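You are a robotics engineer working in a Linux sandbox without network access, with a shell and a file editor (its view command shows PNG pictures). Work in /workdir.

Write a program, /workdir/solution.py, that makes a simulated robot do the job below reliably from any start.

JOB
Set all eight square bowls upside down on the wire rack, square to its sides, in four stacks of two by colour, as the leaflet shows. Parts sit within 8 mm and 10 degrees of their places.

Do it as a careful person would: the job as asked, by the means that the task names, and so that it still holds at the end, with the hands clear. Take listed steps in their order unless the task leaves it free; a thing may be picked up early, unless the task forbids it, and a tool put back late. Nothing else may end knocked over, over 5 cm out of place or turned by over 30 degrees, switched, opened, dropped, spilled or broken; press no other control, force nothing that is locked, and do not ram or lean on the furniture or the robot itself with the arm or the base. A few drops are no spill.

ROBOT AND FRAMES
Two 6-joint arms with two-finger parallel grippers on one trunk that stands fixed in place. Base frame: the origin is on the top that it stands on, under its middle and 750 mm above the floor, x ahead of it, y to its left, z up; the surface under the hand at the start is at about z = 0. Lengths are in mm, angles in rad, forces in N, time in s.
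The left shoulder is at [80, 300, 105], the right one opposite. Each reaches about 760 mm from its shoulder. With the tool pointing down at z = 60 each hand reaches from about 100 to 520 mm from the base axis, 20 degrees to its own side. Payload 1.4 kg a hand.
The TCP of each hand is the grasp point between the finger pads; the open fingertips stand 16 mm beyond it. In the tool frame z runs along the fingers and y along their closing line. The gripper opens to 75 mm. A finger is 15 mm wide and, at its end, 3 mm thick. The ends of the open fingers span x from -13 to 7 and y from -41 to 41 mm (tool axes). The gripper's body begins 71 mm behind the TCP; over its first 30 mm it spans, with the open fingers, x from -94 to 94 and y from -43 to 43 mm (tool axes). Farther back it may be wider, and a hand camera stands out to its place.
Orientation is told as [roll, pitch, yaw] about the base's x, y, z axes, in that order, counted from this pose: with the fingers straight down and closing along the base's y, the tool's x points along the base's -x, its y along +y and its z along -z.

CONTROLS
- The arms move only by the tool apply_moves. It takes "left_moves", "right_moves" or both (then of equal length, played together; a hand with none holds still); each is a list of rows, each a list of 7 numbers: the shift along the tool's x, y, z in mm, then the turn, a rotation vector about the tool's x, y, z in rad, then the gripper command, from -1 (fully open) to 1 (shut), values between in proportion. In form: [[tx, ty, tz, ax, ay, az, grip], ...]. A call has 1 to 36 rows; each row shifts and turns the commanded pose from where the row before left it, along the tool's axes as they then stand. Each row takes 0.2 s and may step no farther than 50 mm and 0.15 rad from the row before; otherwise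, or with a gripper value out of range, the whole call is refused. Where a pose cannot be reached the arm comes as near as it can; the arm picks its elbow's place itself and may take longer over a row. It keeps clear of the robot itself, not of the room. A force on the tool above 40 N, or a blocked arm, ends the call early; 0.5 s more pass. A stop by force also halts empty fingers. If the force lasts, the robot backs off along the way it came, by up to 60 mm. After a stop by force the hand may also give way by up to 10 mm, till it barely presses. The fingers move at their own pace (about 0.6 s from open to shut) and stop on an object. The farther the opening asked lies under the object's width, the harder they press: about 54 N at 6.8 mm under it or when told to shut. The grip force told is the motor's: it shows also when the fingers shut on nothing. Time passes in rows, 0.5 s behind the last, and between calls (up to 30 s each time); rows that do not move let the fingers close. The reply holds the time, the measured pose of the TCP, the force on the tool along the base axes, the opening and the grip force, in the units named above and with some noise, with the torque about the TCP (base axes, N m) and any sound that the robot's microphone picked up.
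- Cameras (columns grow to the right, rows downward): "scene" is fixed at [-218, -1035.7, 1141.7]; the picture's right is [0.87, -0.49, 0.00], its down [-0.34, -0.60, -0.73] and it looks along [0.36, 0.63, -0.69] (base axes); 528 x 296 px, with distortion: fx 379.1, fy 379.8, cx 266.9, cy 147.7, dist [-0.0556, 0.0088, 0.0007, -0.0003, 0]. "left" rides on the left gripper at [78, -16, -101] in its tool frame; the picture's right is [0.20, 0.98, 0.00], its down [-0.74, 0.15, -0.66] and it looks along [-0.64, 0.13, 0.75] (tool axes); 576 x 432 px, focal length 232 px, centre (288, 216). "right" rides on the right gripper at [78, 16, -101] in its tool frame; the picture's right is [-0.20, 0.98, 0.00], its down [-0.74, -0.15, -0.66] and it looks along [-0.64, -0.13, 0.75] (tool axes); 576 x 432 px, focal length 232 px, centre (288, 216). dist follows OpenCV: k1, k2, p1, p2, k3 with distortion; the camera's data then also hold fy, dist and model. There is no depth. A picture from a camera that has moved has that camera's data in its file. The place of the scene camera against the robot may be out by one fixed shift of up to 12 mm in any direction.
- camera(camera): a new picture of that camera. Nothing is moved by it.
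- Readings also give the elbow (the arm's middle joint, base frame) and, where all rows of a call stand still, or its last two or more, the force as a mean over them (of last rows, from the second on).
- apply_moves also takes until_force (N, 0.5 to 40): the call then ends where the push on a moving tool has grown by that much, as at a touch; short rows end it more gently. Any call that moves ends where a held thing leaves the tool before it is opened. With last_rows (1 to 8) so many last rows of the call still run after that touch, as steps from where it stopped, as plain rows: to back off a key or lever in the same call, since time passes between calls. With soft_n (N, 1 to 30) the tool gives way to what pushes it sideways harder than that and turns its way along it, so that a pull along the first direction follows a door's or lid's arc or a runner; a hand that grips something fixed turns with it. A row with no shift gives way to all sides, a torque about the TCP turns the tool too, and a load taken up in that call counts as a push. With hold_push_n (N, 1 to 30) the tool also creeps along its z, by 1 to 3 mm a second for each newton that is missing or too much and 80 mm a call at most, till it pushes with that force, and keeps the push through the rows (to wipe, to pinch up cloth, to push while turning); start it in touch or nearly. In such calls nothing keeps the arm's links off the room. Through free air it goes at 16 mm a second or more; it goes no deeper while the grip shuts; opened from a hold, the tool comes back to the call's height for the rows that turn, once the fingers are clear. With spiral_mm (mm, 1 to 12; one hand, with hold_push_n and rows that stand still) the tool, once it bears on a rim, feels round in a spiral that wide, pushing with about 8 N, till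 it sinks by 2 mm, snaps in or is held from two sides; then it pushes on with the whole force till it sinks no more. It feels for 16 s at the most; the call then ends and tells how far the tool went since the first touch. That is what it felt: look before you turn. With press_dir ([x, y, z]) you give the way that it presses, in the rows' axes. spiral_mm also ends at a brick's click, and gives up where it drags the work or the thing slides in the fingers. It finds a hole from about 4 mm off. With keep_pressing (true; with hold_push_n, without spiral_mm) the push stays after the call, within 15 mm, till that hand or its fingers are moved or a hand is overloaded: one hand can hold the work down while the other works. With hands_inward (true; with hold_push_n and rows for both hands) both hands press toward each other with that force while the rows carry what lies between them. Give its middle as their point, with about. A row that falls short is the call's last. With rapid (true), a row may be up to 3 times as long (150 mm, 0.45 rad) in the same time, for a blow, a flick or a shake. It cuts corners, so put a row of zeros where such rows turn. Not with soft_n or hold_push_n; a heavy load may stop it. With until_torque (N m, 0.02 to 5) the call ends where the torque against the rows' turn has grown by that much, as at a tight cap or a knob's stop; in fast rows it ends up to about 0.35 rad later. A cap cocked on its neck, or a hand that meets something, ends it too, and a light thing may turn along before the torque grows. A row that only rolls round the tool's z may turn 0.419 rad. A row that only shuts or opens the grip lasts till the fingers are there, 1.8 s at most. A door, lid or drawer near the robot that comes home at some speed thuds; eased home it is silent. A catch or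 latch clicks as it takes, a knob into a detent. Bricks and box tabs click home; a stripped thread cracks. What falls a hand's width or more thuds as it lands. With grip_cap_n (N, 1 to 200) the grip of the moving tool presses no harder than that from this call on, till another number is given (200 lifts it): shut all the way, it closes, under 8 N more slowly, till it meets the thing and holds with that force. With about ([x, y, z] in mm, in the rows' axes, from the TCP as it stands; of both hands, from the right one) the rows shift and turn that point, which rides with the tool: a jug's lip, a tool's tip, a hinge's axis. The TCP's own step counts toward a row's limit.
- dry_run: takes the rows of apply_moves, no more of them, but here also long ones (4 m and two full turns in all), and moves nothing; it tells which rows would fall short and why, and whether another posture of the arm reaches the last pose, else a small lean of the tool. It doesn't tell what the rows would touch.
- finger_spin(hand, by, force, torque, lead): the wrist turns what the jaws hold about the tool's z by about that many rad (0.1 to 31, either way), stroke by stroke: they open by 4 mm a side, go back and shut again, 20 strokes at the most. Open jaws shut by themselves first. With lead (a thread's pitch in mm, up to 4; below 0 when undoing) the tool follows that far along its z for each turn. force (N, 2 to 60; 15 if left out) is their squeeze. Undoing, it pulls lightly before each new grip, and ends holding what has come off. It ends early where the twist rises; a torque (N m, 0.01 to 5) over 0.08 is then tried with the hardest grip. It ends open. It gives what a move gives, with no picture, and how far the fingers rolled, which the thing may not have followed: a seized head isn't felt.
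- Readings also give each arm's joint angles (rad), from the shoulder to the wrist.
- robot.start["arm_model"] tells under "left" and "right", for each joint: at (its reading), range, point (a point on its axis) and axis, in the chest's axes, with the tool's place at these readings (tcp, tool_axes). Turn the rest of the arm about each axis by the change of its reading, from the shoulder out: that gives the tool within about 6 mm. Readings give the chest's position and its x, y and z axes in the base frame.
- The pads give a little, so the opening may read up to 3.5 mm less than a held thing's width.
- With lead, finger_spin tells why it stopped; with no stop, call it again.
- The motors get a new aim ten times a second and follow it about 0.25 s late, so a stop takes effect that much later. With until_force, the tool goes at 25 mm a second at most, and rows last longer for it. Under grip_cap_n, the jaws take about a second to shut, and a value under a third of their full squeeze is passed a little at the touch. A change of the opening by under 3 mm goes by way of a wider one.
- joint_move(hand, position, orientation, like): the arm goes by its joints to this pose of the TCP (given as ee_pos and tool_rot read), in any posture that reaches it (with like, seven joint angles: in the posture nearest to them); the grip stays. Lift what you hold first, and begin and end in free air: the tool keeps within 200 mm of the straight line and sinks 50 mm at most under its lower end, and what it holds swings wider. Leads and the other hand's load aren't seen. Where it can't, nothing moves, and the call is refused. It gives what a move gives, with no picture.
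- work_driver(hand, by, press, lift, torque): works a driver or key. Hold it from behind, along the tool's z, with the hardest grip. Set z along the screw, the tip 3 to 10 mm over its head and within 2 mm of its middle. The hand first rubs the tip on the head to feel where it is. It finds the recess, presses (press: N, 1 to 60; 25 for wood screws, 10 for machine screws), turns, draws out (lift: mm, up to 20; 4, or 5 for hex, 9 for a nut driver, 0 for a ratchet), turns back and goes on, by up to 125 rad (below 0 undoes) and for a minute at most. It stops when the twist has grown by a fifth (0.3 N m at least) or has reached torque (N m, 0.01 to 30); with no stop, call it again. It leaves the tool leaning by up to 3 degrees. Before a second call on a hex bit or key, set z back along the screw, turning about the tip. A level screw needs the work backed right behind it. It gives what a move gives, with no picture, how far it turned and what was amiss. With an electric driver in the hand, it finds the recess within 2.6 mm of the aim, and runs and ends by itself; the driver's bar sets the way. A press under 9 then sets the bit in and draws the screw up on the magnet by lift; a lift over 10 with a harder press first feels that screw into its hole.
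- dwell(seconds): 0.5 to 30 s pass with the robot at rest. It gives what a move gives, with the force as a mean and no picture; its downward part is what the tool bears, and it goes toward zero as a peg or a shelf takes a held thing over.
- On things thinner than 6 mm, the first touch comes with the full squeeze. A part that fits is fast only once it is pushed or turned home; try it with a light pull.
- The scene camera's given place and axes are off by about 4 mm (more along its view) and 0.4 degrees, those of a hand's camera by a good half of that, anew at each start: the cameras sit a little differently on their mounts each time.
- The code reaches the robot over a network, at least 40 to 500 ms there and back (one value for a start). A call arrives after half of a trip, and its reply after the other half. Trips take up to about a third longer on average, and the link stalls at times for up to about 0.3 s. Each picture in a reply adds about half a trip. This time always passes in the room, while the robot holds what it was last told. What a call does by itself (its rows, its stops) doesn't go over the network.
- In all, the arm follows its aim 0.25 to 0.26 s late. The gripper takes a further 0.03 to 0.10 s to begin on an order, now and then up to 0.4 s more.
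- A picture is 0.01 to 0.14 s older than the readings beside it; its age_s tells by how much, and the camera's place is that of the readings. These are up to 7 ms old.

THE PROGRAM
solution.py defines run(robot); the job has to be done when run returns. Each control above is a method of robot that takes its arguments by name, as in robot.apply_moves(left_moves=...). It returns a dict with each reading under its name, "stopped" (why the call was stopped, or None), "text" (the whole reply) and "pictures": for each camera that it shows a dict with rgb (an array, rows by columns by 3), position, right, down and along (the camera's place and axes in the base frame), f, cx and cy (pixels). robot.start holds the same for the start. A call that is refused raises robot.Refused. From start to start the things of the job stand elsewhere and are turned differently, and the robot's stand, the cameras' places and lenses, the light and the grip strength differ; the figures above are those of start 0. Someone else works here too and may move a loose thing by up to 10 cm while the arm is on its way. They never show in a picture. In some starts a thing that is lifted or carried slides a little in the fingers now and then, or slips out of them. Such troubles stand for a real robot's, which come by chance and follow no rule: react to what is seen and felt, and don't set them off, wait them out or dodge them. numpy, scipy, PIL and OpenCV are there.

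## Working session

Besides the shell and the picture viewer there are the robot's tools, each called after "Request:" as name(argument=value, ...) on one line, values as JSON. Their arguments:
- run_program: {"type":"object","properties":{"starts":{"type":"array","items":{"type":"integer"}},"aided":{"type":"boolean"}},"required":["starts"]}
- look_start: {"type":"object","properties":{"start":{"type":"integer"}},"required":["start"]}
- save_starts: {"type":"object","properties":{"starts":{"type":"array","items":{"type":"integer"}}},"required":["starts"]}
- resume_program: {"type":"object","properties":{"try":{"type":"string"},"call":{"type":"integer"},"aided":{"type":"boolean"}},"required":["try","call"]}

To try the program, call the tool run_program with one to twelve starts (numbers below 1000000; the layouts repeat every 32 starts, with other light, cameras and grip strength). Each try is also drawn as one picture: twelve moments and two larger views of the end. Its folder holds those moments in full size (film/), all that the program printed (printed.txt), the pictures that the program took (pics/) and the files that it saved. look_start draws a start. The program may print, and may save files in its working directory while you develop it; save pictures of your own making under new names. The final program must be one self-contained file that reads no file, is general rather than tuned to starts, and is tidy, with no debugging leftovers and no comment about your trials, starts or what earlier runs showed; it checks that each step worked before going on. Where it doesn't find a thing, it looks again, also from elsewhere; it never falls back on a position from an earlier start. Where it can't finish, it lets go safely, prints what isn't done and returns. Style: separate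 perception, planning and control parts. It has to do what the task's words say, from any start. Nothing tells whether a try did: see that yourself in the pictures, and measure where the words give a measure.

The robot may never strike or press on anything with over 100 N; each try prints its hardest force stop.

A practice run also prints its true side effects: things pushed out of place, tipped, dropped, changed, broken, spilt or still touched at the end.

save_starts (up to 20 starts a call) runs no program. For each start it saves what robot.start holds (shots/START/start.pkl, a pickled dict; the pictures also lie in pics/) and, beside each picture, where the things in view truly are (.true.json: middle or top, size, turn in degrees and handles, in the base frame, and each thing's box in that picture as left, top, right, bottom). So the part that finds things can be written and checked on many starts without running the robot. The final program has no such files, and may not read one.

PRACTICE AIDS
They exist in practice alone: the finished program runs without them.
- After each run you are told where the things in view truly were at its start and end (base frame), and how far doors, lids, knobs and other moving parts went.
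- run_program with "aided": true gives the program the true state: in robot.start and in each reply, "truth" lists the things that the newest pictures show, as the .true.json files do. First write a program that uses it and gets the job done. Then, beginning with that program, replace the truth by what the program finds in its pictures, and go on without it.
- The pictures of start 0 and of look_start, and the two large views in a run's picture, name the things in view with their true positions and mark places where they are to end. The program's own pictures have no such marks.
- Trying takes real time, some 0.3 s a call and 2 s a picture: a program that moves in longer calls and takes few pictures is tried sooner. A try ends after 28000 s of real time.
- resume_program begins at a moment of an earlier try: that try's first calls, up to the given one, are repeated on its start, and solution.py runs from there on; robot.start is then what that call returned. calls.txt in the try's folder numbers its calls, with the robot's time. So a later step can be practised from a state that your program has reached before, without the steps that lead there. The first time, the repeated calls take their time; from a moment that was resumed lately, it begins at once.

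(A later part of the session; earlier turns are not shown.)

```bash
cd /workdir; cat src/c5_world.py
```

```text
SIGHT = 580.0


class Limb:
    """What is known of one arm: its kinematics as told and as calibrated, its posture and its camera."""

    def __init__(self, start, name):
        self.name = name
        self.told = self.model = Kinematics(start, name)
        self.note(start)
        view = View(start["pictures"][name])
        self.white = view.white
        self.told_mount = inverse(self.tool) @ view.pose
        self.mount = find_camera_mount(view, self.tool, self.width)

    def note(self, reading):
        rot = Rotation.from_euler("xyz", reading[self.name + "_tool_rot"]).as_matrix() @ TOOL_DOWN
        self.joints = self.told.joints(frame(rot, reading[self.name + "_ee_pos"]))
        self.width = reading[self.name + "_grip_width"]
        self.angles = reading[self.name + "_joint angles"]

    @property
    def tool(self):
        return self.model.pose(self.joints)

    def bodies(self):
        """The arm and its hand as convex bodies in the base frame; the hand's come first."""
        spokes = unit(lattice((-1, 0, 1), (-1, 0, 1), (-1, 0, 1)))
        balls = zip(*self.model.balls(self.joints, wrist_balls(self.name)))
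        tool = self.tool
        return [carry(tool, body) for body in hand_bodies(self.width)] + [m + r * spokes for m, r in balls]


class Calibration:
    """The errors of both arms and the rack's place, estimated together from sightings of the rack."""

    ARM = np.r_[np.radians([2.0] * 6), [6.0] * 3, np.radians([0.5] * 3), [1.0] * 3, np.radians([0.3] * 3)]
    RACK = np.array([25.0, 25.0, 0.1])
    CREEP = np.r_[0.02 * ARM, 0.02 * ARM, 0.3, 0.3, 0.001]

    def __init__(self):
        self.state = np.zeros(39)
        self.doubt = np.diag(np.r_[self.ARM, self.ARM, self.RACK] ** 2)

    @staticmethod
    def arm(limb, state):
        return limb.told.corrected(state[18 * HANDS.index(limb.name):][:18])

    @staticmethod
    def rack(state):
        return shift(*state[36:38]) @ turn(z=state[38])

    def move_rack(self, pose):
        """Forgets where the rack was, and takes it to be near that pose."""
        self.state[36:] = *pose[:2, 3], np.arctan2(pose[1, 0], pose[0, 0])
        self.doubt[36:], self.doubt[:, 36:] = 0, 0
        self.doubt[36:, 36:] = np.diag(self.RACK ** 2)

    def expect(self, limb, state):
        """The rack's pose in a hand's camera, and its slopes by the state."""
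        poses = np.array([inverse(self.arm(limb, s).pose(limb.joints) @ limb.mount) @ self.rack(s)
                          for s in np.vstack([state, state + 1e-4 * np.eye(len(state))])])
        return poses[0], step_between(poses[0], poses[1:]).T / 1e-4

    def update(self, limb, seen, noise):
        """An iterated Kalman step for one sighting."""
        state, before = self.state, self.doubt + np.diag(self.CREEP ** 2)
        for _ in range(3):
            expected, slopes = self.expect(limb, state)
            gain = before @ slopes.T @ np.linalg.inv(slopes @ before @ slopes.T + noise)
            state = self.state + gain @ (step_between(expected, seen) + slopes @ (state - self.state))
        after = before - gain @ slopes @ before
        self.state, self.doubt = state, (after + after.T) / 2


class Bowl:
    """A bowl. While a limb holds it, local is its pose in that tool's frame; else in the base frame."""

    def __init__(self, colour, pose, pose_doubt, support=None):
        self.colour, self.local, self.doubt, self.support = colour, pose, pose_doubt, support
        self.holder = self.grasp = None
        self.sightings, self.placed, self.tried = 0, False, []

    @property
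    def pose(self):
        return self.local if self.holder is None else self.holder.tool @ self.local

    @property
    def mouth_up(self):
        return self.pose[2, 2] > 0

    def move_to(self, pose):
        self.local = pose if self.holder is None else inverse(self.holder.tool) @ pose

    def levelled(self, support):
        """Its pose if it lay flat at that height."""
        pose = self.pose
        edge = pose[:2, np.argmin(np.abs(pose[2, :2]))]
        return alike(resting(*pose[:2, 3], support, np.arctan2(edge[1], edge[0]), self.mouth_up), pose)


class World:
    """Where the arms, the rack and the bowls are, as the hands' cameras tell."""

    CAMERA = doubt(1.0, 0.25)
    SLIDE = doubt((5, 1.5, 5), (3, 9, 3))
    LYING = doubt((0, 0, 0.7), (0.7, 0.7, 0))
    DRIFTS = (doubt((2, 2, 0), (0, 0, 3)), doubt((15, 15, 0), (0, 0, 15)))

    def __init__(self, start):
        self.limbs = {name: Limb(start, name) for name in HANDS}
        self.calibration = Calibration()
        self.rack = None
        self.bowls, self.lost = [], []
        self.between_hands = shift(*np.mean([limb.tool[:2, 3] for limb in self.limbs.values()], axis=0))

    @property
    def rack_guess(self):
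        """Where to look for the rack."""
        return self.between_hands if self.rack is None else self.rack

    def forget(self, bowl):
        self.bowls.remove(bowl)
        self.lost.append(bowl.pose[:3, 3])

    def other(self, limb):
        return self.limbs[OTHER[limb.name]]

    def held_by(self, limb):
        return next((bowl for bowl in self.bowls if bowl.holder is limb), None)

    def missing(self):
        return [colour for colour in STACKS for _ in range(2 - sum(b.colour == colour for b in self.bowls))]

    def over_deck(self, point, beyond=0.0):
        return self.rack is not None and (np.abs(carry(inverse(self.rack), point)[:2]) < RACK_HALF + beyond).all()

    def on_rack(self, bowl):
        return bowl.holder is None and bowl.pose[2, 3] > DECK and self.over_deck(bowl.pose[:3, 3], 30)

    def covers(self, upper, lower):
        """Whether one bowl lies in or on another."""
        offset = upper.pose[:3, 3] - lower.pose[:3, 3]
        return upper.holder is None and offset[2] > NESTING / 2 and np.hypot(*offset[:2]) < 30 + 2 * offset[2] < 140

    def view(self, limb, picture):
        """A hand's picture, with its camera's pose as calibrated."""
        view = View(picture, limb.white)
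        limb.joints = limb.told.joints(view.pose @ inverse(limb.told_mount))
        view.pose = limb.tool @ limb.mount
        return view

    def arm_mask(self, view, limb, within=np.inf):
        """Where the arms are in a hand's picture; of the other arm only what is nearer than so far."""
        eye, own = inverse(view.pose), limb.bodies()
        others = [carry(eye, body) for body in self.other(limb).bodies()]
        return view.covered([carry(eye, body) for body in own[:10]]
                            + [body for body in others if np.linalg.norm(body.mean(axis=0)) < within], 2)

    def sight_rack(self, view, limb, widely=False):
        """Finds the rack where it is expected, or widely round there, and calibrates on it."""
        if self.rack is None and not widely:
            return False
        coloured = np.max([view.likeness(colour) for colour in COLOURS], axis=0) > 0.6
        view.hidden = self.arm_mask(view, limb) | cv2.dilate(coloured.astype(np.uint8), np.ones((5, 5)))
        calibration = self.calibration
        if self.rack is None:
            calibration.move_rack(self.rack_guess)
        expected, slopes = calibration.expect(limb, calibration.state)
        known = slopes @ calibration.doubt @ slopes.T + handed_on(view.doubt, expected)
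        loose = known + handed_on(doubt(3, 1), expected)
        if not widely:
            fit = find_rack(view, [expected], loose, (36, 8) if np.trace(known[:3, :3]) > 150 else (14, 6))
        else:
            x, y = lattice(range(-135, 136, 45), range(-135, 136, 45)).T
            region = self.rack_guess @ shift(x, y) @ turn(z=0.15 * np.resize([-1, 1], len(x)) * (self.rack is not None))
            fit = find_rack(view, inverse(view.pose) @ region, loose + doubt((20, 20, 0), (0, 0, 6)), (36, 8))
        self.last_fit = fit
        if fit.matched < 0.07:
            return False
        surprise = step_between(expected, fit.pose)
        if self.rack is None or surprise @ np.linalg.solve(known + fit.doubt, surprise) > 20:
            calibration.move_rack(view.pose @ fit.pose)
        calibration.update(limb, fit.pose, fit.doubt + handed_on(self.CAMERA, fit.pose))
        rack = calibration.rack(calibration.state)
        for bowl in filter(self.on_rack, self.bowls):
            bowl.local = rack @ inverse(self.rack) @ bowl.local
        self.rack = rack
        for each in self.limbs.values():
            each.model = calibration.arm(each, calibration.state)
        view.pose, view.doubt, view.on_rack = rack @ inverse(fit.pose), self.CAMERA, True
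        return True

    def hide_before(self, view, limb, bowl):
        """Masks what stands before a bowl, and bowls of its colour that would blur its outline."""
        eye = inverse(view.pose)
        distance = np.linalg.norm(carry(eye, bowl.pose[:3, 3]))
        view.hidden = self.arm_mask(view, limb, distance + 15)
        if bowl.pose[2, 3] < DECK and bowl.holder is None:
            view.hidden |= view.covered([carry(eye @ self.rack, lattice(*bar.T)) for bar in RACK_BARS], 1)
        own = view.covered([carry(eye @ bowl.pose, BOWL_SHAPE[::4])])
        for other in self.bowls:
            if other is not bowl:
                shape = carry(eye @ other.pose, BOWL_SHAPE[::4])
                if other.colour == bowl.colour:
                    view.hidden |= cv2.dilate(view.covered([shape]) & ~own, np.ones((3, 3)))
                elif np.linalg.norm(shape.mean(axis=0)) < distance:
                    view.hidden |= view.covered([shape], 2)

    def track(self, view, limb, bowl):
        """Fits a known bowl anew. Tells whether that worked, or None if too little of it is in sight."""
        self.hide_before(view, limb, bowl)
        pose, known = bowl.pose, bowl.doubt
        if bowl.holder is not None:
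            known = handed_on(self.SLIDE, bowl.local)
        elif bowl.support is not None:
            pose, known = bowl.levelled(bowl.support), self.LYING
        guess = inverse(view.pose) @ pose
        if bowl_share(view, guess) < 0.5:
            return None
        if bowl.holder is not limb:
            known = known + handed_on(view.doubt, guess)
        for drift in self.DRIFTS:
            fit = fit_bowl(view, bowl.colour, guess, known + drift)
            bowl.last_fit = fit
            if fit.seen > 0.3 and fit.matched > 0.65:
                bowl.move_to(view.pose @ fit.pose)
                bowl.doubt = fit.doubt + handed_on(self.CAMERA, fit.pose)
                bowl.sightings += 1
                return True
        return None if bowl_share(view, guess, bowl.colour) > 0.8 else False

    def discover(self, view, limb, colour):
        """Looks for a bowl of that colour that is not yet known, lying flat on the table or on the rack."""
        eye = inverse(view.pose)
        known = view.covered([carry(eye @ b.pose, BOWL_SHAPE[::4]) for b in self.bowls if b.colour == colour], 2)
        for pixel, radius in find_patches(view, colour, known):
            ray, found = view.pose[:3, :3] @ view.rays(pixel), []
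            for support in (0.0, DECK):
                depth = (support + BOWL_HEIGHT / 2 - view.pose[2, 3]) / ray[2]
                point = view.pose[:3, 3] + depth * ray
                if not (80 < depth * np.linalg.norm(ray) < SIGHT and 17 < radius * depth / view.focal[0] < 65) \
                        or support and not self.over_deck(point):
                    continue
                for mouth_up, yaw in itertools.product((True, False), (0, np.pi / 6, np.pi / 3)):
                    bowl = Bowl(colour, resting(*point[:2], support, yaw, mouth_up), None, support)
                    guess = eye @ bowl.pose
                    self.hide_before(view, limb, bowl)
                    fit = fit_bowl(view, colour, guess, self.LYING + self.DRIFTS[1] + handed_on(view.doubt, guess))
                    bowl.local, bowl.doubt, bowl.last_fit = view.pose @ fit.pose, fit.doubt, fit
                    if fit.seen > 0.55 and fit.matched > 0.7 and bowl_share(view, fit.pose, colour) > 0.8:
                        found.append((fit.matched, bowl))
            if found:
                return max(found, key=lambda entry: entry[0])[1]
        return None

    def come_to_rest(self, bowl):
        """Notes that a bowl lies flat once it was seen so twice; what it covers has gone along with it."""
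        for lower in self.bowls:
            if self.covers(bowl, lower) and lower.support is not None \
                    and abs(bowl.pose[2, 3] - lower.pose[2, 3] - NESTING) < 4:
                lower.local = alike(bowl.levelled(lower.support), lower.local)
        if bowl.holder is None and bowl.support is None and bowl.sightings >= 2:
            for support in (0.0, DECK, DECK + NESTING):
                distance, angle = apart(bowl.pose, bowl.levelled(support))
                if distance < 4 and angle < 6:
                    bowl.support = support

    def sight_bowls(self, view, limb, target=None):
        """Follows the known bowls, forgets those that are gone and looks for the missing. Gives those it saw."""
        seen = []
        for bowl in sorted(self.bowls, key=lambda b: apart(b.pose, view.pose)[0]):
            if bowl is not target and (bowl.holder is not None or self.on_rack(bowl) and not view.on_rack
                                       or apart(bowl.pose, view.pose)[0] > SIGHT) \
                    or any(self.covers(upper, bowl) for upper in self.bowls):
                continue
            verdict = self.track(view, limb, bowl)
            if verdict:
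                seen.append(bowl)
                self.come_to_rest(bowl)
            elif verdict is not None and bowl.holder is None:
                self.forget(bowl)
        for colour in self.missing():
            bowl = self.discover(view, limb, colour)
            if bowl is not None:
                self.bowls.append(bowl)
                seen.append(bowl)
        return seen

    def in_plain_sight(self, view, limb, points):
        """At which points a bowl would have been found in this picture."""
        view.hidden = cv2.dilate(self.arm_mask(view, limb), np.ones((31, 31)))
        points = carry(inverse(view.pose), points)
        return view.shows(view.project(points), 45) & (points[:, 2] > 80) & (np.linalg.norm(points, axis=1) < SIGHT - 60)
```

```bash
cd /workdir; cat src/e1_space.py src/e2_plans.py
```

```text
# ----------------------------------------------------------------------------
# Planning
# ----------------------------------------------------------------------------

WORKSPACE = np.array([(-160, -720), (700, 720)])
TRUNK_RADIUS = 55.0
LEAFLET_LEAN, LEAFLET_HEIGHT = 0.35, 300.0
BOWL_BALLS = np.c_[lattice((-24, 0, 24), (-24, 0, 24), [3]), [25.0] * 9]


def box_distance(points, low, high):
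    beyond = np.maximum(np.asarray(low) - points, points - np.asarray(high))
    return np.linalg.norm(np.maximum(beyond, 0), axis=-1) + np.minimum(beyond.max(axis=-1), 0)


def ball_distance(points, middles, radii):
    squares = (points ** 2).sum(-1)[..., None] - 2 * points @ np.swapaxes(middles, -1, -2) \
        + (middles ** 2).sum(-1)[..., None, :]
    return (np.sqrt(np.maximum(squares, 0)) - radii).min(axis=-1)


def bowl_distance(points, pose):
    """About how far points are from a bowl, taken as solid."""
    x, y, z = np.moveaxis(carry(inverse(pose), points), -1, 0)
    out = np.cbrt(np.abs(x * x * x) + np.abs(y * y * y)) - np.clip(42 + 0.35 * z, 33, 48)
    up = np.abs(z) - BOWL_HEIGHT / 2
    return np.hypot(np.maximum(out, 0), np.maximum(up, 0)) + np.minimum(np.maximum(out, up), 0)


def rack_distance(points, pose):
    """How far points are from the rack, with the room under its deck taken as solid."""
    points = np.abs(carry(inverse(pose), points))
    return np.minimum(box_distance(points, (-999, -999, -999), (*RACK_HALF, RACK_BARS[2, 1, 2])),
                      box_distance(points, RACK_BARS[0, 0] * [1, 1, 0], RACK_BARS[0, 1]))


def hand_load(limb, opening, load=None):
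    """Balls that cover a hand, and a bowl at that pose in it."""
    balls = hand_balls(limb.name, opening)
    return balls if load is None else np.vstack([balls, np.c_[carry(load, BOWL_BALLS[:, :3]), BOWL_BALLS[:, 3]]])


class Space:
    """The room that one arm has among the things of the world, but for those that it is to ignore."""

    def __init__(self, world, limb, on_hand, ignoring=(), floor=0.0):
        self.model, self.on_hand, self.rack = limb.model, on_hand, world.rack
        self.floor = floor if world.rack is not None else RACK_BARS[0, 1, 2]
        bowls = [bowl for bowl in world.bowls if bowl not in ignoring and bowl.holder is not limb]
        self.bowls = [bowl.pose for bowl in bowls if bowl.pose[2, 3] + BOWL_HEIGHT / 2 > floor]
        other = world.other(limb)
        middles, radii = other.model.balls(other.joints, hand_load(other, other.width))
        count = 0 if other in ignoring else len(radii)
        self.balls = np.vstack([other.model.base - [0, 0, 30], middles[:count]]), np.r_[70, radii[:count]]
        # The leaflet stands behind the things of the job, so the arms keep to the near side of them.
        far = world.rack_guess[0, 3] + (40 if world.rack is None else RACK_HALF[0])
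        self.far = [max([far] + [bowl.pose[0, 3] + 50 for bowl in world.bowls
                                 if bowl.holder is None and side * bowl.pose[1, 3] > 0]) + 15 for side in (1, -1)]

    def distance(self, points):
        """How far points are from the nearest thing above the floor."""
        x, y, z = np.moveaxis(points, -1, 0)
        behind = np.where(y > 0, *self.far) + LEAFLET_LEAN * np.minimum(z, LEAFLET_HEIGHT) - x
        gaps = [np.maximum(behind, z - LEAFLET_HEIGHT), np.hypot(x, y) - TRUNK_RADIUS,
                -box_distance(points[..., :2], *WORKSPACE), ball_distance(points, *self.balls)]
        gaps += [bowl_distance(points, pose) for pose in self.bowls]
        if self.rack is not None:
            gaps.append(rack_distance(points, self.rack))
        return np.min(gaps, axis=0)

    def room(self, joints):
        """For each posture, the least gap in mm between the arm and anything else."""
        middles, radii = self.model.balls(np.nan_to_num(joints), self.on_hand)
        floor = self.floor * (np.arange(len(radii)) >= 2)
        gap = (np.minimum(self.distance(middles), middles[..., 2] - floor) - radii).min(axis=-1)
        hand, base = middles[..., ARM_BALLS:, :], self.model.base
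        for own, radius in ((base - [0, 0, 30], 50), (middles[..., :1, :], 30), (middles[..., 1:2, :], 30)):
            gap = np.minimum(gap, (np.linalg.norm(hand - own, axis=-1) - radii[ARM_BALLS:]).min(axis=-1) - radius)
        wrist = middles[..., ARM_BALLS - 1, :2] - base[:2]
        ahead = wrist[..., 0] * np.cos(joints[..., 0]) + wrist[..., 1] * np.sin(joints[..., 0])
        return np.nan_to_num(np.minimum(gap, ahead - 55), nan=-100.0)

    def ease(self, tools, least_room=3.0):
        """For rows of tool poses, how easily the arm takes all of them: about 1 at best, under 0 if it cannot."""
        joints = self.model.joints(tools)
        slack = self.model.slack(joints).min(axis=-1)
        room = np.full(slack.shape, -100.0)
        room[slack > 0.05] = self.room(joints[slack > 0.05]).min(axis=-1)
        shares = np.minimum([(slack - 0.05) / 0.2, (room - least_room) / 25], 1.5)
        return np.where(shares.min(axis=0) > 0, 0.8 * np.minimum(shares.min(axis=0), 1) + 0.15 * shares.mean(axis=0), -9)

    def route(self, start, goal, random, margin=35.0):
        """Postures that lead from start to goal with as much room as can be had, and the room that they lack."""
        low, high = self.model.low + 0.06, self.model.high - 0.06
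        shares = np.linspace(0, 1, 28)[:, None]
        bows = np.sin(np.pi * shares * [1, 2, 3]) / [1, 2, 3]
        direct = start + shares * (goal - start)
        ends = self.room(np.array([start, goal]))
        wanted = np.minimum(margin, np.minimum(ends[0] + 250 * shares, ends[1] + 250 * (1 - shares)))[:, 0]

        def judge(bends):
            paths = np.clip(direct + bows @ bends, np.minimum(low, direct), np.maximum(high, direct))
            lack = np.maximum(wanted - self.room(paths), 0)
            length = np.linalg.norm(np.diff(paths, axis=-2) * [3, 3, 2, 1, 1, 0.6], axis=-1).sum(-1)
            return length + 0.02 * (lack ** 2).mean(-1) + 0.1 * lack.max(-1), lack.max(-1), paths

        best, width = np.zeros((3, 6)), np.full((3, 6), 0.4)
        for turn_count in range(14):
            lack = judge(best)[1]
            if lack < 4 and turn_count not in (1, 2, 3):
                break
            bends = np.concatenate([best[None], best + width * random.standard_normal((60, 3, 6))])
            elite = bends[np.argsort(judge(bends)[0])[:8]]
            best, width = elite[0], 0.5 * width + 0.45 * elite.std(axis=0)
        _, lack, path = judge(best)
        return path, lack
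FAR, NEAR = 70.0, 25.0
REST = np.array([0.0, -0.35, 1.5, 1.2, 0.0, 0.0])


class Grasp:
    """A tool's pose in a bowl's frame, the way back from there, and how far the tool tips on that way."""

    def __init__(self, by_base, tool, back, tip=0.0):
        self.by_base, self.tool, self.back, self.tip = by_base, tool, np.asarray(back, float), tip
        self.opening, self.closing = (WIDE_OPEN, 63.0) if by_base else (36.0, 0.0)
        self.held = self.at(2.5 if by_base else 0.0)

    def at(self, gap):
        gap = np.asarray(gap, float)
        return frame(pos=gap[..., None] * self.back) @ self.tool @ turn(y=-self.tip * np.maximum(gap, 0) / FAR)

    @property
    def way(self):
        return self.at([0, NEAR, (NEAR + FAR) / 2, FAR])

    def holds(self, width):
        return 69 < width < 74.6 if self.by_base else 1.2 < width < 9


def wall_grasps():
    """Pinches of a wall just under the rim, with the fingers along its slope."""
    grasps = []
    for quarter, side, slant in itertools.product(QUARTERS, (0, np.pi), (0.1, -0.25, -0.6)):
        wall = quarter @ shift(0, 44.5, 18) @ turn(x=-0.3)
        grasps.append(Grasp(False, wall @ frame(TOOL_DOWN) @ turn(z=side) @ turn(y=slant), wall[:3, 2]))
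    return grasps


def base_grasps(slant=0.7, depth=15.5):
    """Grips across the base, with the tips as far up the wall as the open fingers go. The slant gives the reach."""
    tool = shift(z=depth - BOWL_HEIGHT / 2) @ turn(y=-slant) @ shift(-4, 0, -15)
    return [Grasp(True, quarter @ tool, (0, 0, -1), tip) for quarter in QUARTERS for tip in TIPS]


TIPS = (0.0, 0.12, 0.24, 0.36)
WALL_GRASPS, BASE_GRASPS = wall_grasps(), base_grasps()


class Planner:
    """Chooses what to do next, and the poses to do it in."""

    def __init__(self, world):
        self.world = world
        self.random = np.random.default_rng(0)

    def placer(self, bowl):
        """The arm that reaches this bowl's stack."""
        return self.world.limbs["left" if STACKS[bowl.colour][1] > 0 else "right"]

    def place(self, colour, layer):
        return self.world.rack @ resting(*STACKS[colour], DECK + layer * NESTING, 0.0, False)

    def misfit(self, bowl, layer):
        """How far a bowl is off its place in that layer; up to 1 is well within what the job allows."""
        place = self.place(bowl.colour, layer)
        step = step_between(place, alike(bowl.pose, place))
        return max(np.linalg.norm(step[:3]) / 5.5, abs(step[2]) / (NESTING / 2), np.linalg.norm(step[3:]) / 0.12)

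    def stack(self, colour):
        """The bowls that sit in their places in one stack, from the bottom up."""
        bowls = sorted((b for b in self.world.bowls if b.colour == colour and self.world.on_rack(b)),
                       key=lambda b: b.pose[2, 3])
        stack = []
        for bowl in bowls:
            bowl.placed = self.misfit(bowl, len(stack)) < (1.3 if bowl.placed else 1.0)
            if bowl.placed:
                stack.append(bowl)
        return stack

    def undone(self):
        return [(colour, layer) for colour, layer in ORDER if len(self.stack(colour)) <= layer]

    def due(self):
        """The colour of the leaflet's next step for which there is a bowl."""
        counts = {colour: sum(b.colour == colour for b in self.world.bowls) for colour in STACKS}
        return next((colour for colour, layer in self.undone() if counts[colour] > layer), None)

    def astray(self):
        """The bowls that lie on the rack out of place, the highest first."""
        bowls = [b for b in self.world.bowls if self.world.on_rack(b) and b not in self.stack(b.colour)]
        return sorted(bowls, key=lambda b: -b.pose[2, 3])

    def seat(self, bowl):
        """Where a held bowl is to come to rest: on the lower one of its stack, or just clear of its neighbours."""
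        stack = self.stack(bowl.colour)
        if stack:
            return shift(z=NESTING) @ stack[-1].levelled(DECK)
        x, y = STACKS[bowl.colour]
        return self.world.rack @ resting(1.035 * x, y, DECK, 0.0, False)

    def route(self, limb, goal):
        """Postures that take an arm and its load to a goal, above all that lies on the table."""
        bowl = self.world.held_by(limb)
        space = Space(self.world, limb, hand_load(limb, limb.width, bowl and bowl.local), floor=BOWL_HEIGHT + 5)
        for _ in range(3):
            path, lack = space.route(limb.joints, goal, self.random)
            if lack < 18:
                return path
        raise Setback(f"the {limb.name} arm has no free way")

    def viewpoint(self, limb, target, distance, slope, unlike=(), clear_of=None):
        """A posture in which the camera sees a target from about so far and so steeply, unlike those given."""
        count, random = 5000, self.random
        far = distance * random.uniform(0.85, 1.25, count)
        steep = np.clip(slope + random.uniform(-0.3, 0.3, count), 0, np.pi / 2)
        sights = shift(*target) @ turn(z=random.uniform(-np.pi, np.pi, count)) @ turn(y=np.pi / 2 + steep) \
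            @ turn(z=random.uniform(-np.pi, np.pi, count)) @ shift(z=-far)
        joints = limb.model.joints(sights @ turn(x=-0.42) @ inverse(limb.mount))
        keep = limb.model.slack(joints) > 0.12
        joints, sights, far, steep = joints[keep], sights[keep], far[keep], steep[keep]
        space = Space(self.world, limb, hand_load(limb, WIDE_OPEN), floor=BOWL_HEIGHT + 5)
        room = space.room(joints)
        if clear_of is not None:
            other = self.world.other(limb)
            middles, radii = limb.model.balls(joints, space.on_hand)
            busy = other.model.balls(clear_of, hand_load(other, WIDE_OPEN))
            room = np.minimum(room, (ball_distance(middles, *busy) - radii).min(axis=-1) - 70)
        rays = target + np.linspace(0.25, 0.9, 6)[:, None] * (sights[:, None, :3, 3] - target)
        blocked = np.maximum(25 - space.distance(rays).min(axis=-1), 0)
        cost = 3 * np.abs(far / distance - 1) + 3 * np.abs(steep - slope) + 0.03 * blocked \
            + 0.25 * np.abs(joints - limb.joints).max(axis=-1) + 0.05 * np.maximum(45 - room, 0) + 99 * (room < 25)
        if len(unlike):
            cost -= 1.5 * np.minimum(np.linalg.norm(joints[:, None] - np.array(unlike), axis=-1).min(axis=-1), 1.5)
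        if not len(cost) or cost.min() > 50:
            raise Setback(f"the {limb.name} hand finds no place to look from")
        return joints[cost.argmin()]

    def rack_viewpoint(self, limb, unlike=(), clear_of=None):
        return self.viewpoint(limb, carry(self.world.rack_guess, (0, 0, DECK)), 320, 0.87, unlike, clear_of)

    def spots_to_search(self, points):
        """Spots all over the table and the rack, those near the points first."""
        spots = np.vstack([lattice(np.arange(130, 620, 120), np.arange(-600, 601, 120), [BOWL_HEIGHT / 2]),
                           carry(self.world.rack, lattice((-50, 50), (-90, 90), [DECK + BOWL_HEIGHT / 2]))])
        return spots[np.argsort(np.linalg.norm(spots[:, None] - np.array(points), axis=-1).min(axis=1))]

    def nested(self, pose):
        """The bowls that one at this pose lies in or on so closely that fingers fit round both."""
        return [bowl for bowl in self.world.bowls if apart(bowl.pose, pose)[0] < 2.5 * NESTING]

    def grasp_merits(self, limb, bowl, poses, ignoring=()):
        """The grasps that suit a bowl lying at these poses, and their merits for each pose."""
        grasps = WALL_GRASPS if poses[0, 2, 2] > 0 else BASE_GRASPS
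        space = Space(self.world, limb, hand_load(limb, grasps[0].opening), [bowl, *self.nested(poses[0]), *ignoring])
        merits = space.ease(poses[:, None, None] @ np.array([grasp.way for grasp in grasps]))
        return grasps, merits - 0.5 * np.array([grasp.tip for grasp in grasps])

    def picks(self, bowl):
        """The merits of the arms and grasps that could take up a bowl."""
        placer = self.placer(bowl)
        best = self.world.other(placer) if bowl.mouth_up else placer
        options = {}
        for limb in self.world.limbs.values():
            grasps, merits = self.grasp_merits(limb, bowl, bowl.pose[None], [self.world.other(limb)])
            for grasp, merit in zip(grasps, merits[0]):
                if merit > -1:
                    glare = max((bowl.pose @ grasp.tool @ limb.mount)[0, 2], 0)
                    options[limb, grasp] = merit + 0.6 * (limb is best) - 0.1 * glare - 0.4 * bowl.tried.count(grasp)
        return options

    def pick(self, bowl):
        options = self.picks(bowl)
        return max(options, key=options.get)

    def next_bowl(self):
        """The bowl to take up: one that is astray on the rack, else one that is due, else one in the way of those."""
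        world = self.world
        free = [bowl for bowl in world.bowls if not any(world.covers(upper, bowl) for upper in world.bowls)]
        wanted = self.astray() or [b for b in world.bowls if b.colour == self.due() and not world.on_rack(b)]
        merits = {bowl: max(self.picks(bowl).values(), default=-9) for bowl in wanted if bowl in free}
        if max(merits.values(), default=-9) > -9:
            return max(merits, key=merits.get)
        for bowl in sorted(free, key=lambda b: apart(b.pose, wanted[0].pose)[0]):
            if apart(bowl.pose, wanted[0].pose)[0] < 180 and self.picks(bowl):
                return bowl
        raise Setback(f"neither hand can take the {wanted[0].colour} bowl")

    def can_grip(self, limb, bowl, grasp):
        space = Space(self.world, limb, hand_load(limb, grasp.opening), [bowl])
        return space.ease((bowl.pose @ grasp.way)[None], 0.0)[0] > -1

    def crowding(self, pose, bowl):
        """Whether another bowl lies too near a pose on the table."""
        return any(apart(other.pose, pose)[0] < 112 for other in self.world.bowls if other is not bowl)

    def ways_down(self, limb, bowl, poses):
        """The ways in which a held bowl could be set down, and their merits for each of these poses."""
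        back = (0, 0, np.sign(poses[0, 2, 2]))
        ways = [Grasp(bowl.grasp.by_base, inverse(bowl.local), back, tip) for tip in TIPS]
        ignoring = [self.world.other(limb), *self.nested(poses[0])]
        space = Space(self.world, limb, hand_load(limb, bowl.grasp.opening), ignoring)
        merits = space.ease(poses[:, None, None] @ np.array([way.way for way in ways]), 0.0)
        return ways, merits - 0.5 * np.array(TIPS)

    def way_to_seat(self, limb, bowl):
        """The seat, turned as suits the hand, and the way down to it; None if it cannot be reached so."""
        seats = self.seat(bowl) @ QUARTERS
        ways, merits = self.ways_down(limb, bowl, seats)
        seat, way = np.unravel_index(merits.argmax(), merits.shape)
        return (seats[seat], ways[way]) if merits.max() > -1 else None

    def spot(self, limb, bowl):
        """A free pose on the table, and the way down to it, from where the arm that needs the bowl can take it."""
        placer, mouth_up = self.placer(bowl), not bowl.grasp.by_base
        taker = self.world.other(placer) if mouth_up else placer
        x, y, yaw = self.random.uniform((90, -520, -np.pi), (560, 520, np.pi), (6000, 3)).T
        space = Space(self.world, limb, None, [self.world.other(limb)])
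        free = np.minimum(space.distance(np.c_[x, y, 0 * x + 30]), np.hypot(x - limb.model.base[0], y - limb.model.base[1]) - 70)
        poses = resting(x, y, 0.0, yaw, mouth_up)[free > 72]
        free = free[free > 72]
        ways, merits = self.ways_down(limb, bowl, poses)
        first = np.minimum(merits.max(axis=1), 0.8) + np.minimum(free, 110) / 80 \
            - np.linalg.norm(poses[:, :3, 3] - taker.model.base, axis=1) / 1500
        chosen = np.argsort(-first)[:120]
        second = self.grasp_merits(taker, bowl, poses[chosen], [self.world.other(taker)])[1].max(axis=1)
        best = chosen[np.argmax(first[chosen] + 1.5 * second)]
        if merits[best].max() < -1:
            raise Setback(f"there is no spot to set the {bowl.colour} bowl down")
        return poses[best], ways[merits[best].argmax()]

    def hand_over(self, giver, bowl):
        """A pose in the air for a pinched bowl and the other hand's grasp on it; None if there is none."""
        taker, random = self.world.other(giver), self.random
        leaving = Grasp(False, inverse(bowl.local), bowl.grasp.back).at([0, FAR * 0.7])
        grasps = [grasp for grasp in BASE_GRASPS if not grasp.tip]
        coming = np.array([grasp.at([0, FAR]) for grasp in grasps])
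        giving = Space(self.world, giver, hand_load(giver, 20, bowl.local), [taker], BOWL_HEIGHT)
        taking = Space(self.world, taker, hand_load(taker, WIDE_OPEN), [giver, bowl], BOWL_HEIGHT)

        def merits(poses, quarters):
            tools = poses[:, None] @ leaving, poses[:, None] @ coming[quarters]
            joints = giver.model.joints(tools[0]), taker.model.joints(tools[1])
            slack = np.minimum(giver.model.slack(joints[0]), taker.model.slack(joints[1])).min(axis=-1)
            merit, ok = np.full(len(poses), -9.0), np.flatnonzero(slack > 0.08)[:1500]
            room = np.minimum(giving.room(joints[0][ok]), taking.room(joints[1][ok])).min(axis=-1)
            middles, radii = taker.model.balls(joints[1][ok, 0], taking.on_hand)
            between = (ball_distance(middles, *giver.model.balls(joints[0][ok, 0], hand_load(giver, 20))) - radii).min(-1)
            sight = (tools[1][ok, 1] @ taker.mount)[:, :3, 2]
            place = poses[ok, :3, 3]
            merit[ok] = np.minimum(slack[ok], 0.3) * 3 + np.minimum(room, 40) / 30 + np.minimum(between, 25) / 20 \
                - 0.4 * np.maximum(sight[:, 2], -0.5) - 0.2 * np.maximum(sight[:, 0], 0) - place[:, 2] / 300 \
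                - np.maximum(place[:, 0] - self.world.rack[0, 3] + RACK_HALF[0] + 70, 0) / 100 \
                - 9 * ((room < 12) | (between < 4))
            return merit

        count = 60000
        poses = frame(Rotation.random(count, random).as_matrix(),
                      random.uniform((120, -150, 110), (320, 150, 360), (count, 3)))
        quarters = random.integers(4, size=count)
        for width in (1.0, 0.6, 0.3, 0.0):
            merit = merits(poses, quarters)
            top = np.resize(np.argsort(-merit)[:15], 900)
            jitter = width * random.standard_normal((900, 6)) * [18, 18, 18, 0.14, 0.14, 0.14]
            jitter[:15] = 0
            poses, quarters = stepped(poses[top], jitter), quarters[top]
        self.last = merit.max()
        return (poses[0], grasps[quarters[0]]) if merit.max() > -3 else None
```

```bash
cd /workdir; cat src/g1_arm.py src/g2_job.py
```

```text
# ----------------------------------------------------------------------------
# Control
# ----------------------------------------------------------------------------

class Arm:
    """Moves one arm. The command leads the joints by their play, so that they arrive in spite of friction."""

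    PLAY = np.array([3, 4, 8, 7, 5, 4]) * 1e-3

    def __init__(self, robot, world, limb):
        self.robot, self.world, self.limb = robot, world, limb
        self.command = None
        self.opening = WIDE_OPEN

    def call(self, control, **arguments):
        try:
            reply = getattr(self.robot, control)(**arguments)
        except self.robot.Refused as refusal:
            self.command = None
            raise Setback(f"a move of the {self.limb.name} arm was refused: {refusal}") from None
        for limb in self.world.limbs.values():
            limb.note(reply)
        if reply["stopped"] or "out of reach" in reply["text"]:
            self.command = None
            raise Setback(f"the {self.limb.name} arm stopped short: {reply['stopped'] or 'out of reach'}")

    def take_stock(self):
        """Rows count from the commanded pose. If that is not known, a move to where the hand is sets it."""
        if self.command is not None:
            return
        joints = self.limb.joints
        pose = self.limb.told.pose(joints)
        rot = pose[:3, :3] @ TOOL_DOWN
        yaw = np.arctan2(rot[1, 0], rot[0, 0])
        rest = turn(z=-yaw)[:3, :3] @ rot
        angles = [np.arctan2(-rest[1, 2], rest[1, 1]), np.arctan2(-rest[2, 0], rest[0, 0]), yaw]
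        try:
            self.call("joint_move", hand=self.limb.name, position=pose[:3, 3].tolist(),
                      orientation=[float(angle) for angle in angles], like=self.limb.angles)
        except Setback as setback:
            print(setback)
        self.command = joints

    def play(self, commands):
        """Commands postures one by one, each a row."""
        told = self.limb.told
        commands = np.clip(commands, told.low + 0.005, told.high - 0.005)
        grip = 1 - 2 * self.opening / WIDE_OPEN
        for part in np.array_split(commands, (len(commands) + 35) // 36):
            poses = told.pose(np.vstack([self.command, part]))
            rows = [step.tolist() + [grip] for step in step_between(poses[:-1], poses[1:])]
            self.call("apply_moves", **{self.limb.name + "_moves": rows})
            self.command = part[-1]
            if np.abs(self.command - self.limb.joints).max() > 0.1:
                self.command = None
                raise Setback(f"the {self.limb.name} arm did not follow")

    def follow(self, path, pace=1.0):
        """Moves through postures, easing in and out."""
        self.take_stock()
        path = np.vstack([self.limb.joints, path])
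        fine = np.vstack([np.linspace(a, b, 6, endpoint=False) for a, b in zip(path, path[1:])] + [path[-1]])
        poses = self.limb.told.pose(fine)
        distances, angles = apart(poses[:-1], poses[1:])
        marks = np.r_[0, np.cumsum(np.maximum(distances / 36, angles / 6.3) / pace + 1e-6)]
        middles = np.arange(int(marks[-1]) + 3) + 0.5
        progress = np.r_[0, np.cumsum(np.minimum(np.minimum(middles, middles[::-1]) / 2, 1))]
        postures = np.array([np.interp(progress * marks[-1] / progress[-1], marks, joint) for joint in fine.T]).T
        commands, lead = [], self.command - self.limb.joints
        for posture, change in zip(postures[1:], np.diff(postures, axis=0)):
            lead = np.where(np.abs(change) > 0.0007, self.PLAY * np.sign(change), lead)
            commands.append(posture + lead)
        self.play(commands + commands[-1:])

    def glide(self, *goals):
        """Moves the tool slowly along straight lines."""
        shares = np.linspace(0, 1, 7)[1:, None]
        lines = [stepped(a, shares * step_between(a, b)) for a, b in zip((self.limb.tool, *goals), goals)]
        path = self.limb.model.joints(np.concatenate(lines))
        if np.isnan(path).any() or self.limb.model.slack(path[-1]) < -0.02:
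            raise Setback(f"the {self.limb.name} arm cannot reach that far")
        self.follow(path, 0.35)

    def settle(self, goal, within):
        """Works the tool up to a pose near by."""
        aim = self.limb.model.joints(goal)
        for _ in range(4):
            distance, angle = apart(self.limb.tool, goal)
            if distance < within and angle < 0.6 * within:
                return
            error, lead = aim - self.limb.joints, self.command - self.limb.joints
            push = np.sign(error) * np.clip(lead * np.sign(error), self.PLAY, 4 * self.PLAY)
            self.play([np.where(np.abs(error) > 0.001, aim + push, self.command)])

    def grip(self, opening):
        if opening != self.opening:
            self.take_stock()
            self.opening = opening
            self.play([self.command] * 2)
class Job:
    """Does the job step by step, each chosen from what is known of the world at that moment."""

    MOST_STEPS = 120

    def __init__(self, robot):
        self.robot = robot
        self.world = World(robot.start)
        self.planner = Planner(self.world)
        self.limbs = list(self.world.limbs.values())
        self.arms = {limb: Arm(robot, self.world, limb) for limb in self.limbs}
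        self.ways_out = {}
        self.search_from = [limb.tool[:3, 3] for limb in self.limbs]
        self.inspected = False

    def travel(self, limb, joints):
        if np.abs(joints - limb.joints).max() > 0.03:
            self.arms[limb].follow(self.planner.route(limb, joints))

    def view(self, limb):
        return self.world.view(limb, self.robot.camera(camera=limb.name)["pictures"][limb.name])

    def look(self, limb, bowl=None):
        """Takes a picture, and tells whether a bowl was found in it."""
        return bowl in self.world.sight_bowls(self.view(limb), limb, bowl)

    def watch(self, limb, again=False, unlike=(), clear_of=None):
        """Finds the rack and what is on it, from a good place or again from where the hand is."""
        unlike = list(unlike)
        for _ in range(4):
            if not again:
                self.travel(limb, self.planner.rack_viewpoint(limb, unlike, clear_of))
            view = self.view(limb)
            if self.world.sight_rack(view, limb) or self.world.sight_rack(view, limb, widely=True):
                self.world.sight_bowls(view, limb)
                return
            again = False
            unlike.append(limb.joints)
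        raise Setback("the rack is not to be seen")

    def calibrate(self):
        """Lets each hand see the rack in several postures."""
        for limb in self.limbs:
            self.arms[limb].follow([REST])
        for limb in self.limbs:
            postures = []
            for _ in range(4):
                self.watch(limb, unlike=postures)
                postures.append(limb.joints)
            self.travel(limb, REST)

    def inspect(self):
        """Looks at the rack with both hands."""
        for limb in self.limbs:
            self.watch(limb)
        self.inspected = True

    def search(self):
        """Looks the table over, from where the missing bowls are likeliest outward."""
        world, postures = self.world, []
        for _ in range(2):
            spots = self.planner.spots_to_search(self.search_from)
            while len(spots) and world.missing():
                limb = world.limbs["left" if spots[0, 1] > 0 else "right"]
                self.travel(world.other(limb), REST)
                self.travel(limb, self.planner.viewpoint(limb, spots[0], 340, 1.05, postures))
                postures.append(limb.joints)
                view = self.view(limb)
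                if spots[0, 2] > DECK:
                    world.sight_rack(view, limb)
                world.sight_bowls(view, limb)
                spots = spots[1:][~world.in_plain_sight(view, limb, spots[1:])]
        self.search_from = []

    def come_near(self, limb, pose, grasp):
        """Goes to where the last, straight stretch to a bowl's pose begins."""
        self.travel(limb, limb.model.joints(pose @ grasp.at(FAR)))
        self.ways_out[limb] = [pose @ grasp.at(NEAR), pose @ grasp.at(FAR)]

    def back_out(self, limb):
        way = self.ways_out.pop(limb)
        if apart(limb.tool, way[-1])[0] < apart(way[0], way[-1])[0]:
            way = way[1:]
        self.arms[limb].glide(*way)

    def grip(self, limb, bowl, grasp):
        """Brings the open fingers round a bowl, looking twice on the way, and closes them on it."""
        arm, pose = self.arms[limb], bowl.pose
        bowl.tried.append(grasp)
        arm.grip(grasp.opening)
        self.come_near(limb, pose, grasp)
        for gap, leeway in ((NEAR, 16), (0.0, 7)):
            if not self.look(limb, bowl):
                raise Setback(f"the {bowl.colour} bowl is not seen where it was")
            planned, pose = pose, alike(bowl.pose, pose)
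            if max(apart(pose, planned)) > leeway:
                raise Setback(f"the {bowl.colour} bowl lies elsewhere than planned")
            self.ways_out[limb][0] = pose @ grasp.at(NEAR)
            arm.glide(pose @ grasp.at(gap))
            if gap or not grasp.by_base:
                arm.settle(pose @ grasp.at(gap), 1.5)
        for deeper in (2.5, 5.0, None):
            arm.grip(grasp.closing)
            if grasp.holds(limb.width):
                bowl.local, bowl.holder, bowl.grasp = inverse(grasp.held), limb, grasp
                bowl.support, bowl.placed, bowl.tried = None, False, []
                return
            arm.grip(grasp.opening)
            if not (grasp.by_base and deeper):
                break
            arm.glide(pose @ grasp.at(-deeper))
        raise Setback(f"the fingers found no hold on the {bowl.colour} bowl")

    def check_hold(self, limb, bowl):
        """Feels and sees how a bowl sits in the fingers."""
        if not bowl.grasp.holds(limb.width):
            raise Setback(f"the {bowl.colour} bowl has slipped")
        self.look(limb, bowl)

    def take(self, bowl):
        """Takes up a bowl that lies on the table or on the rack."""
        limb, grasp = self.planner.pick(bowl)
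        self.travel(self.world.other(limb), REST)
        self.inspected = False
        self.grip(limb, bowl, grasp)
        self.back_out(limb)
        self.check_hold(limb, bowl)

    def hand_over(self, giver, bowl, pose, grasp):
        """Turns a pinched bowl's base to the other hand, which takes it."""
        taker, pinch = self.world.other(giver), bowl.grasp
        self.travel(taker, REST)
        self.travel(giver, giver.model.joints(pose @ inverse(bowl.local)))
        self.check_hold(giver, bowl)
        leaving = Grasp(False, inverse(bowl.local), pinch.back).at([NEAR, 0.7 * FAR])
        pose = bowl.pose
        if not self.planner.can_grip(taker, bowl, grasp):
            raise Setback(f"the {bowl.colour} bowl has slid in the fingers")
        self.grip(taker, bowl, grasp)
        del self.ways_out[taker]
        self.ways_out[giver] = list(pose @ leaving)
        self.arms[giver].grip(pinch.opening)
        self.back_out(giver)
        self.check_hold(taker, bowl)

    def let_go(self, limb, bowl, pose):
        """Opens the fingers on a bowl that has come to that pose, and draws them back."""
        self.arms[limb].grip(bowl.grasp.opening)
        bowl.local, bowl.doubt, bowl.holder, bowl.sightings = pose, doubt(3, 4), None, 0
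        self.back_out(limb)

    def set_down(self, limb, bowl):
        """Sets a held bowl on the table, for the hand that needs it."""
        pose, way = self.planner.spot(limb, bowl)
        self.travel(self.world.other(limb), REST)
        self.come_near(limb, pose, way)
        self.check_hold(limb, bowl)
        if self.planner.crowding(pose, bowl):
            raise Setback("something is in the way on the table")
        goal = pose @ Grasp(way.by_base, inverse(bowl.local), way.back).at(1.0)
        self.arms[limb].glide(self.ways_out[limb][0], goal)
        self.arms[limb].settle(goal, 2.0)
        self.let_go(limb, bowl, pose)
        bowl.support = 0.0
        self.look(limb, bowl)

    def stack(self, limb, bowl, seat, way):
        """Sets a bowl on its place on the rack while the other hand watches, then checks it from both sides."""
        watcher, arm = self.world.other(limb), self.arms[limb]
        hovering = limb.model.joints(seat @ way.at(FAR))
        self.travel(watcher, self.planner.rack_viewpoint(watcher, clear_of=hovering))
        self.come_near(limb, seat, way)
        for gap, leeway in ((NEAR, 16), (2.0, 8)):
            self.watch(watcher, again=True, clear_of=hovering)
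            self.check_hold(limb, bowl)
            if self.planner.astray() or self.planner.due() != bowl.colour:
                raise Setback("the bowls on the rack have moved")
            seat = alike(self.planner.seat(bowl), seat)
            before, way = self.ways_out[limb][0], Grasp(True, inverse(bowl.local), way.back, way.tip)
            if max(apart(before, seat @ way.at(NEAR))) > leeway:
                raise Setback(f"the {bowl.colour} bowl or the rack has shifted")
            self.ways_out[limb][0] = seat @ way.at(NEAR)
            arm.glide(seat @ way.at(gap))
            arm.settle(seat @ way.at(gap), 1.5 if gap == NEAR else 1.0)
        self.let_go(limb, bowl, seat)
        self.watch(watcher, again=True)
        self.watch(limb)
        self.inspected = True

    def pass_on(self, bowl):
        """Takes a held bowl one step nearer to its place."""
        limb, planner = bowl.holder, self.planner
        placing = limb is planner.placer(bowl)
        if bowl.grasp.by_base and placing and planner.due() == bowl.colour and not planner.astray():
            plan = planner.way_to_seat(limb, bowl)
            if plan:
                return self.stack(limb, bowl, *plan)
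        elif not bowl.grasp.by_base and not placing:
            plan = planner.hand_over(limb, bowl)
            if plan:
                return self.hand_over(limb, bowl, *plan)
        return self.set_down(limb, bowl)

    def step(self):
        """Does what is next; tells whether there was anything."""
        held = [bowl for bowl in self.world.bowls if bowl.holder is not None]
        self.search_from += self.world.lost
        self.world.lost = []
        if held:
            self.pass_on(held[0])
        elif self.world.missing() and self.search_from:
            self.search()
        elif not self.inspected and (self.planner.astray() or not self.planner.due()):
            self.inspect()
        elif self.planner.astray() or self.planner.due():
            self.take(self.planner.next_bowl())
        else:
            return False
        return True

    def recover(self):
        """After a setback: notes what has dropped, and gets the hands out of tight places."""
        self.inspected = False
        for limb in self.limbs:
            bowl, arm = self.world.held_by(limb), self.arms[limb]
            if bowl is not None and not bowl.grasp.holds(limb.width):
                print(f"the {bowl.colour} bowl has left the fingers")
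                self.world.forget(bowl)
                bowl = None
            if bowl is None and arm.opening in (0.0, 63.0):
                arm.grip(WIDE_OPEN if arm.opening else 36.0)
            if limb in self.ways_out:
                self.back_out(limb)

    def attempt(self, action):
        """Does something and recovers if it fails; gives its result, or True after a setback."""
        try:
            return action()
        except Setback as setback:
            print(setback)
        for _ in range(3):
            try:
                self.recover()
                break
            except Setback as setback:
                print(setback)
        return True

    def finish(self):
        for bowl in self.world.bowls:
            if bowl.holder is not None:
                self.attempt(lambda: self.set_down(bowl.holder, bowl))
        for limb in self.limbs:
            self.attempt(lambda: self.travel(limb, REST))
        undone = ORDER if self.world.rack is None else self.planner.undone()
        for colour, layer in undone:
            print(f"not done: the {('lower', 'upper')[layer]} {colour} bowl is not in its place")
        if not undone:
            print("all eight bowls are in their places")

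    def run(self):
        for _ in range(3):
            if not self.attempt(self.calibrate):
                break
        for _ in range(self.MOST_STEPS):
            if self.world.rack is None or not self.attempt(self.step):
                break
        self.finish()


def run(robot):
    Job(robot).run()
```

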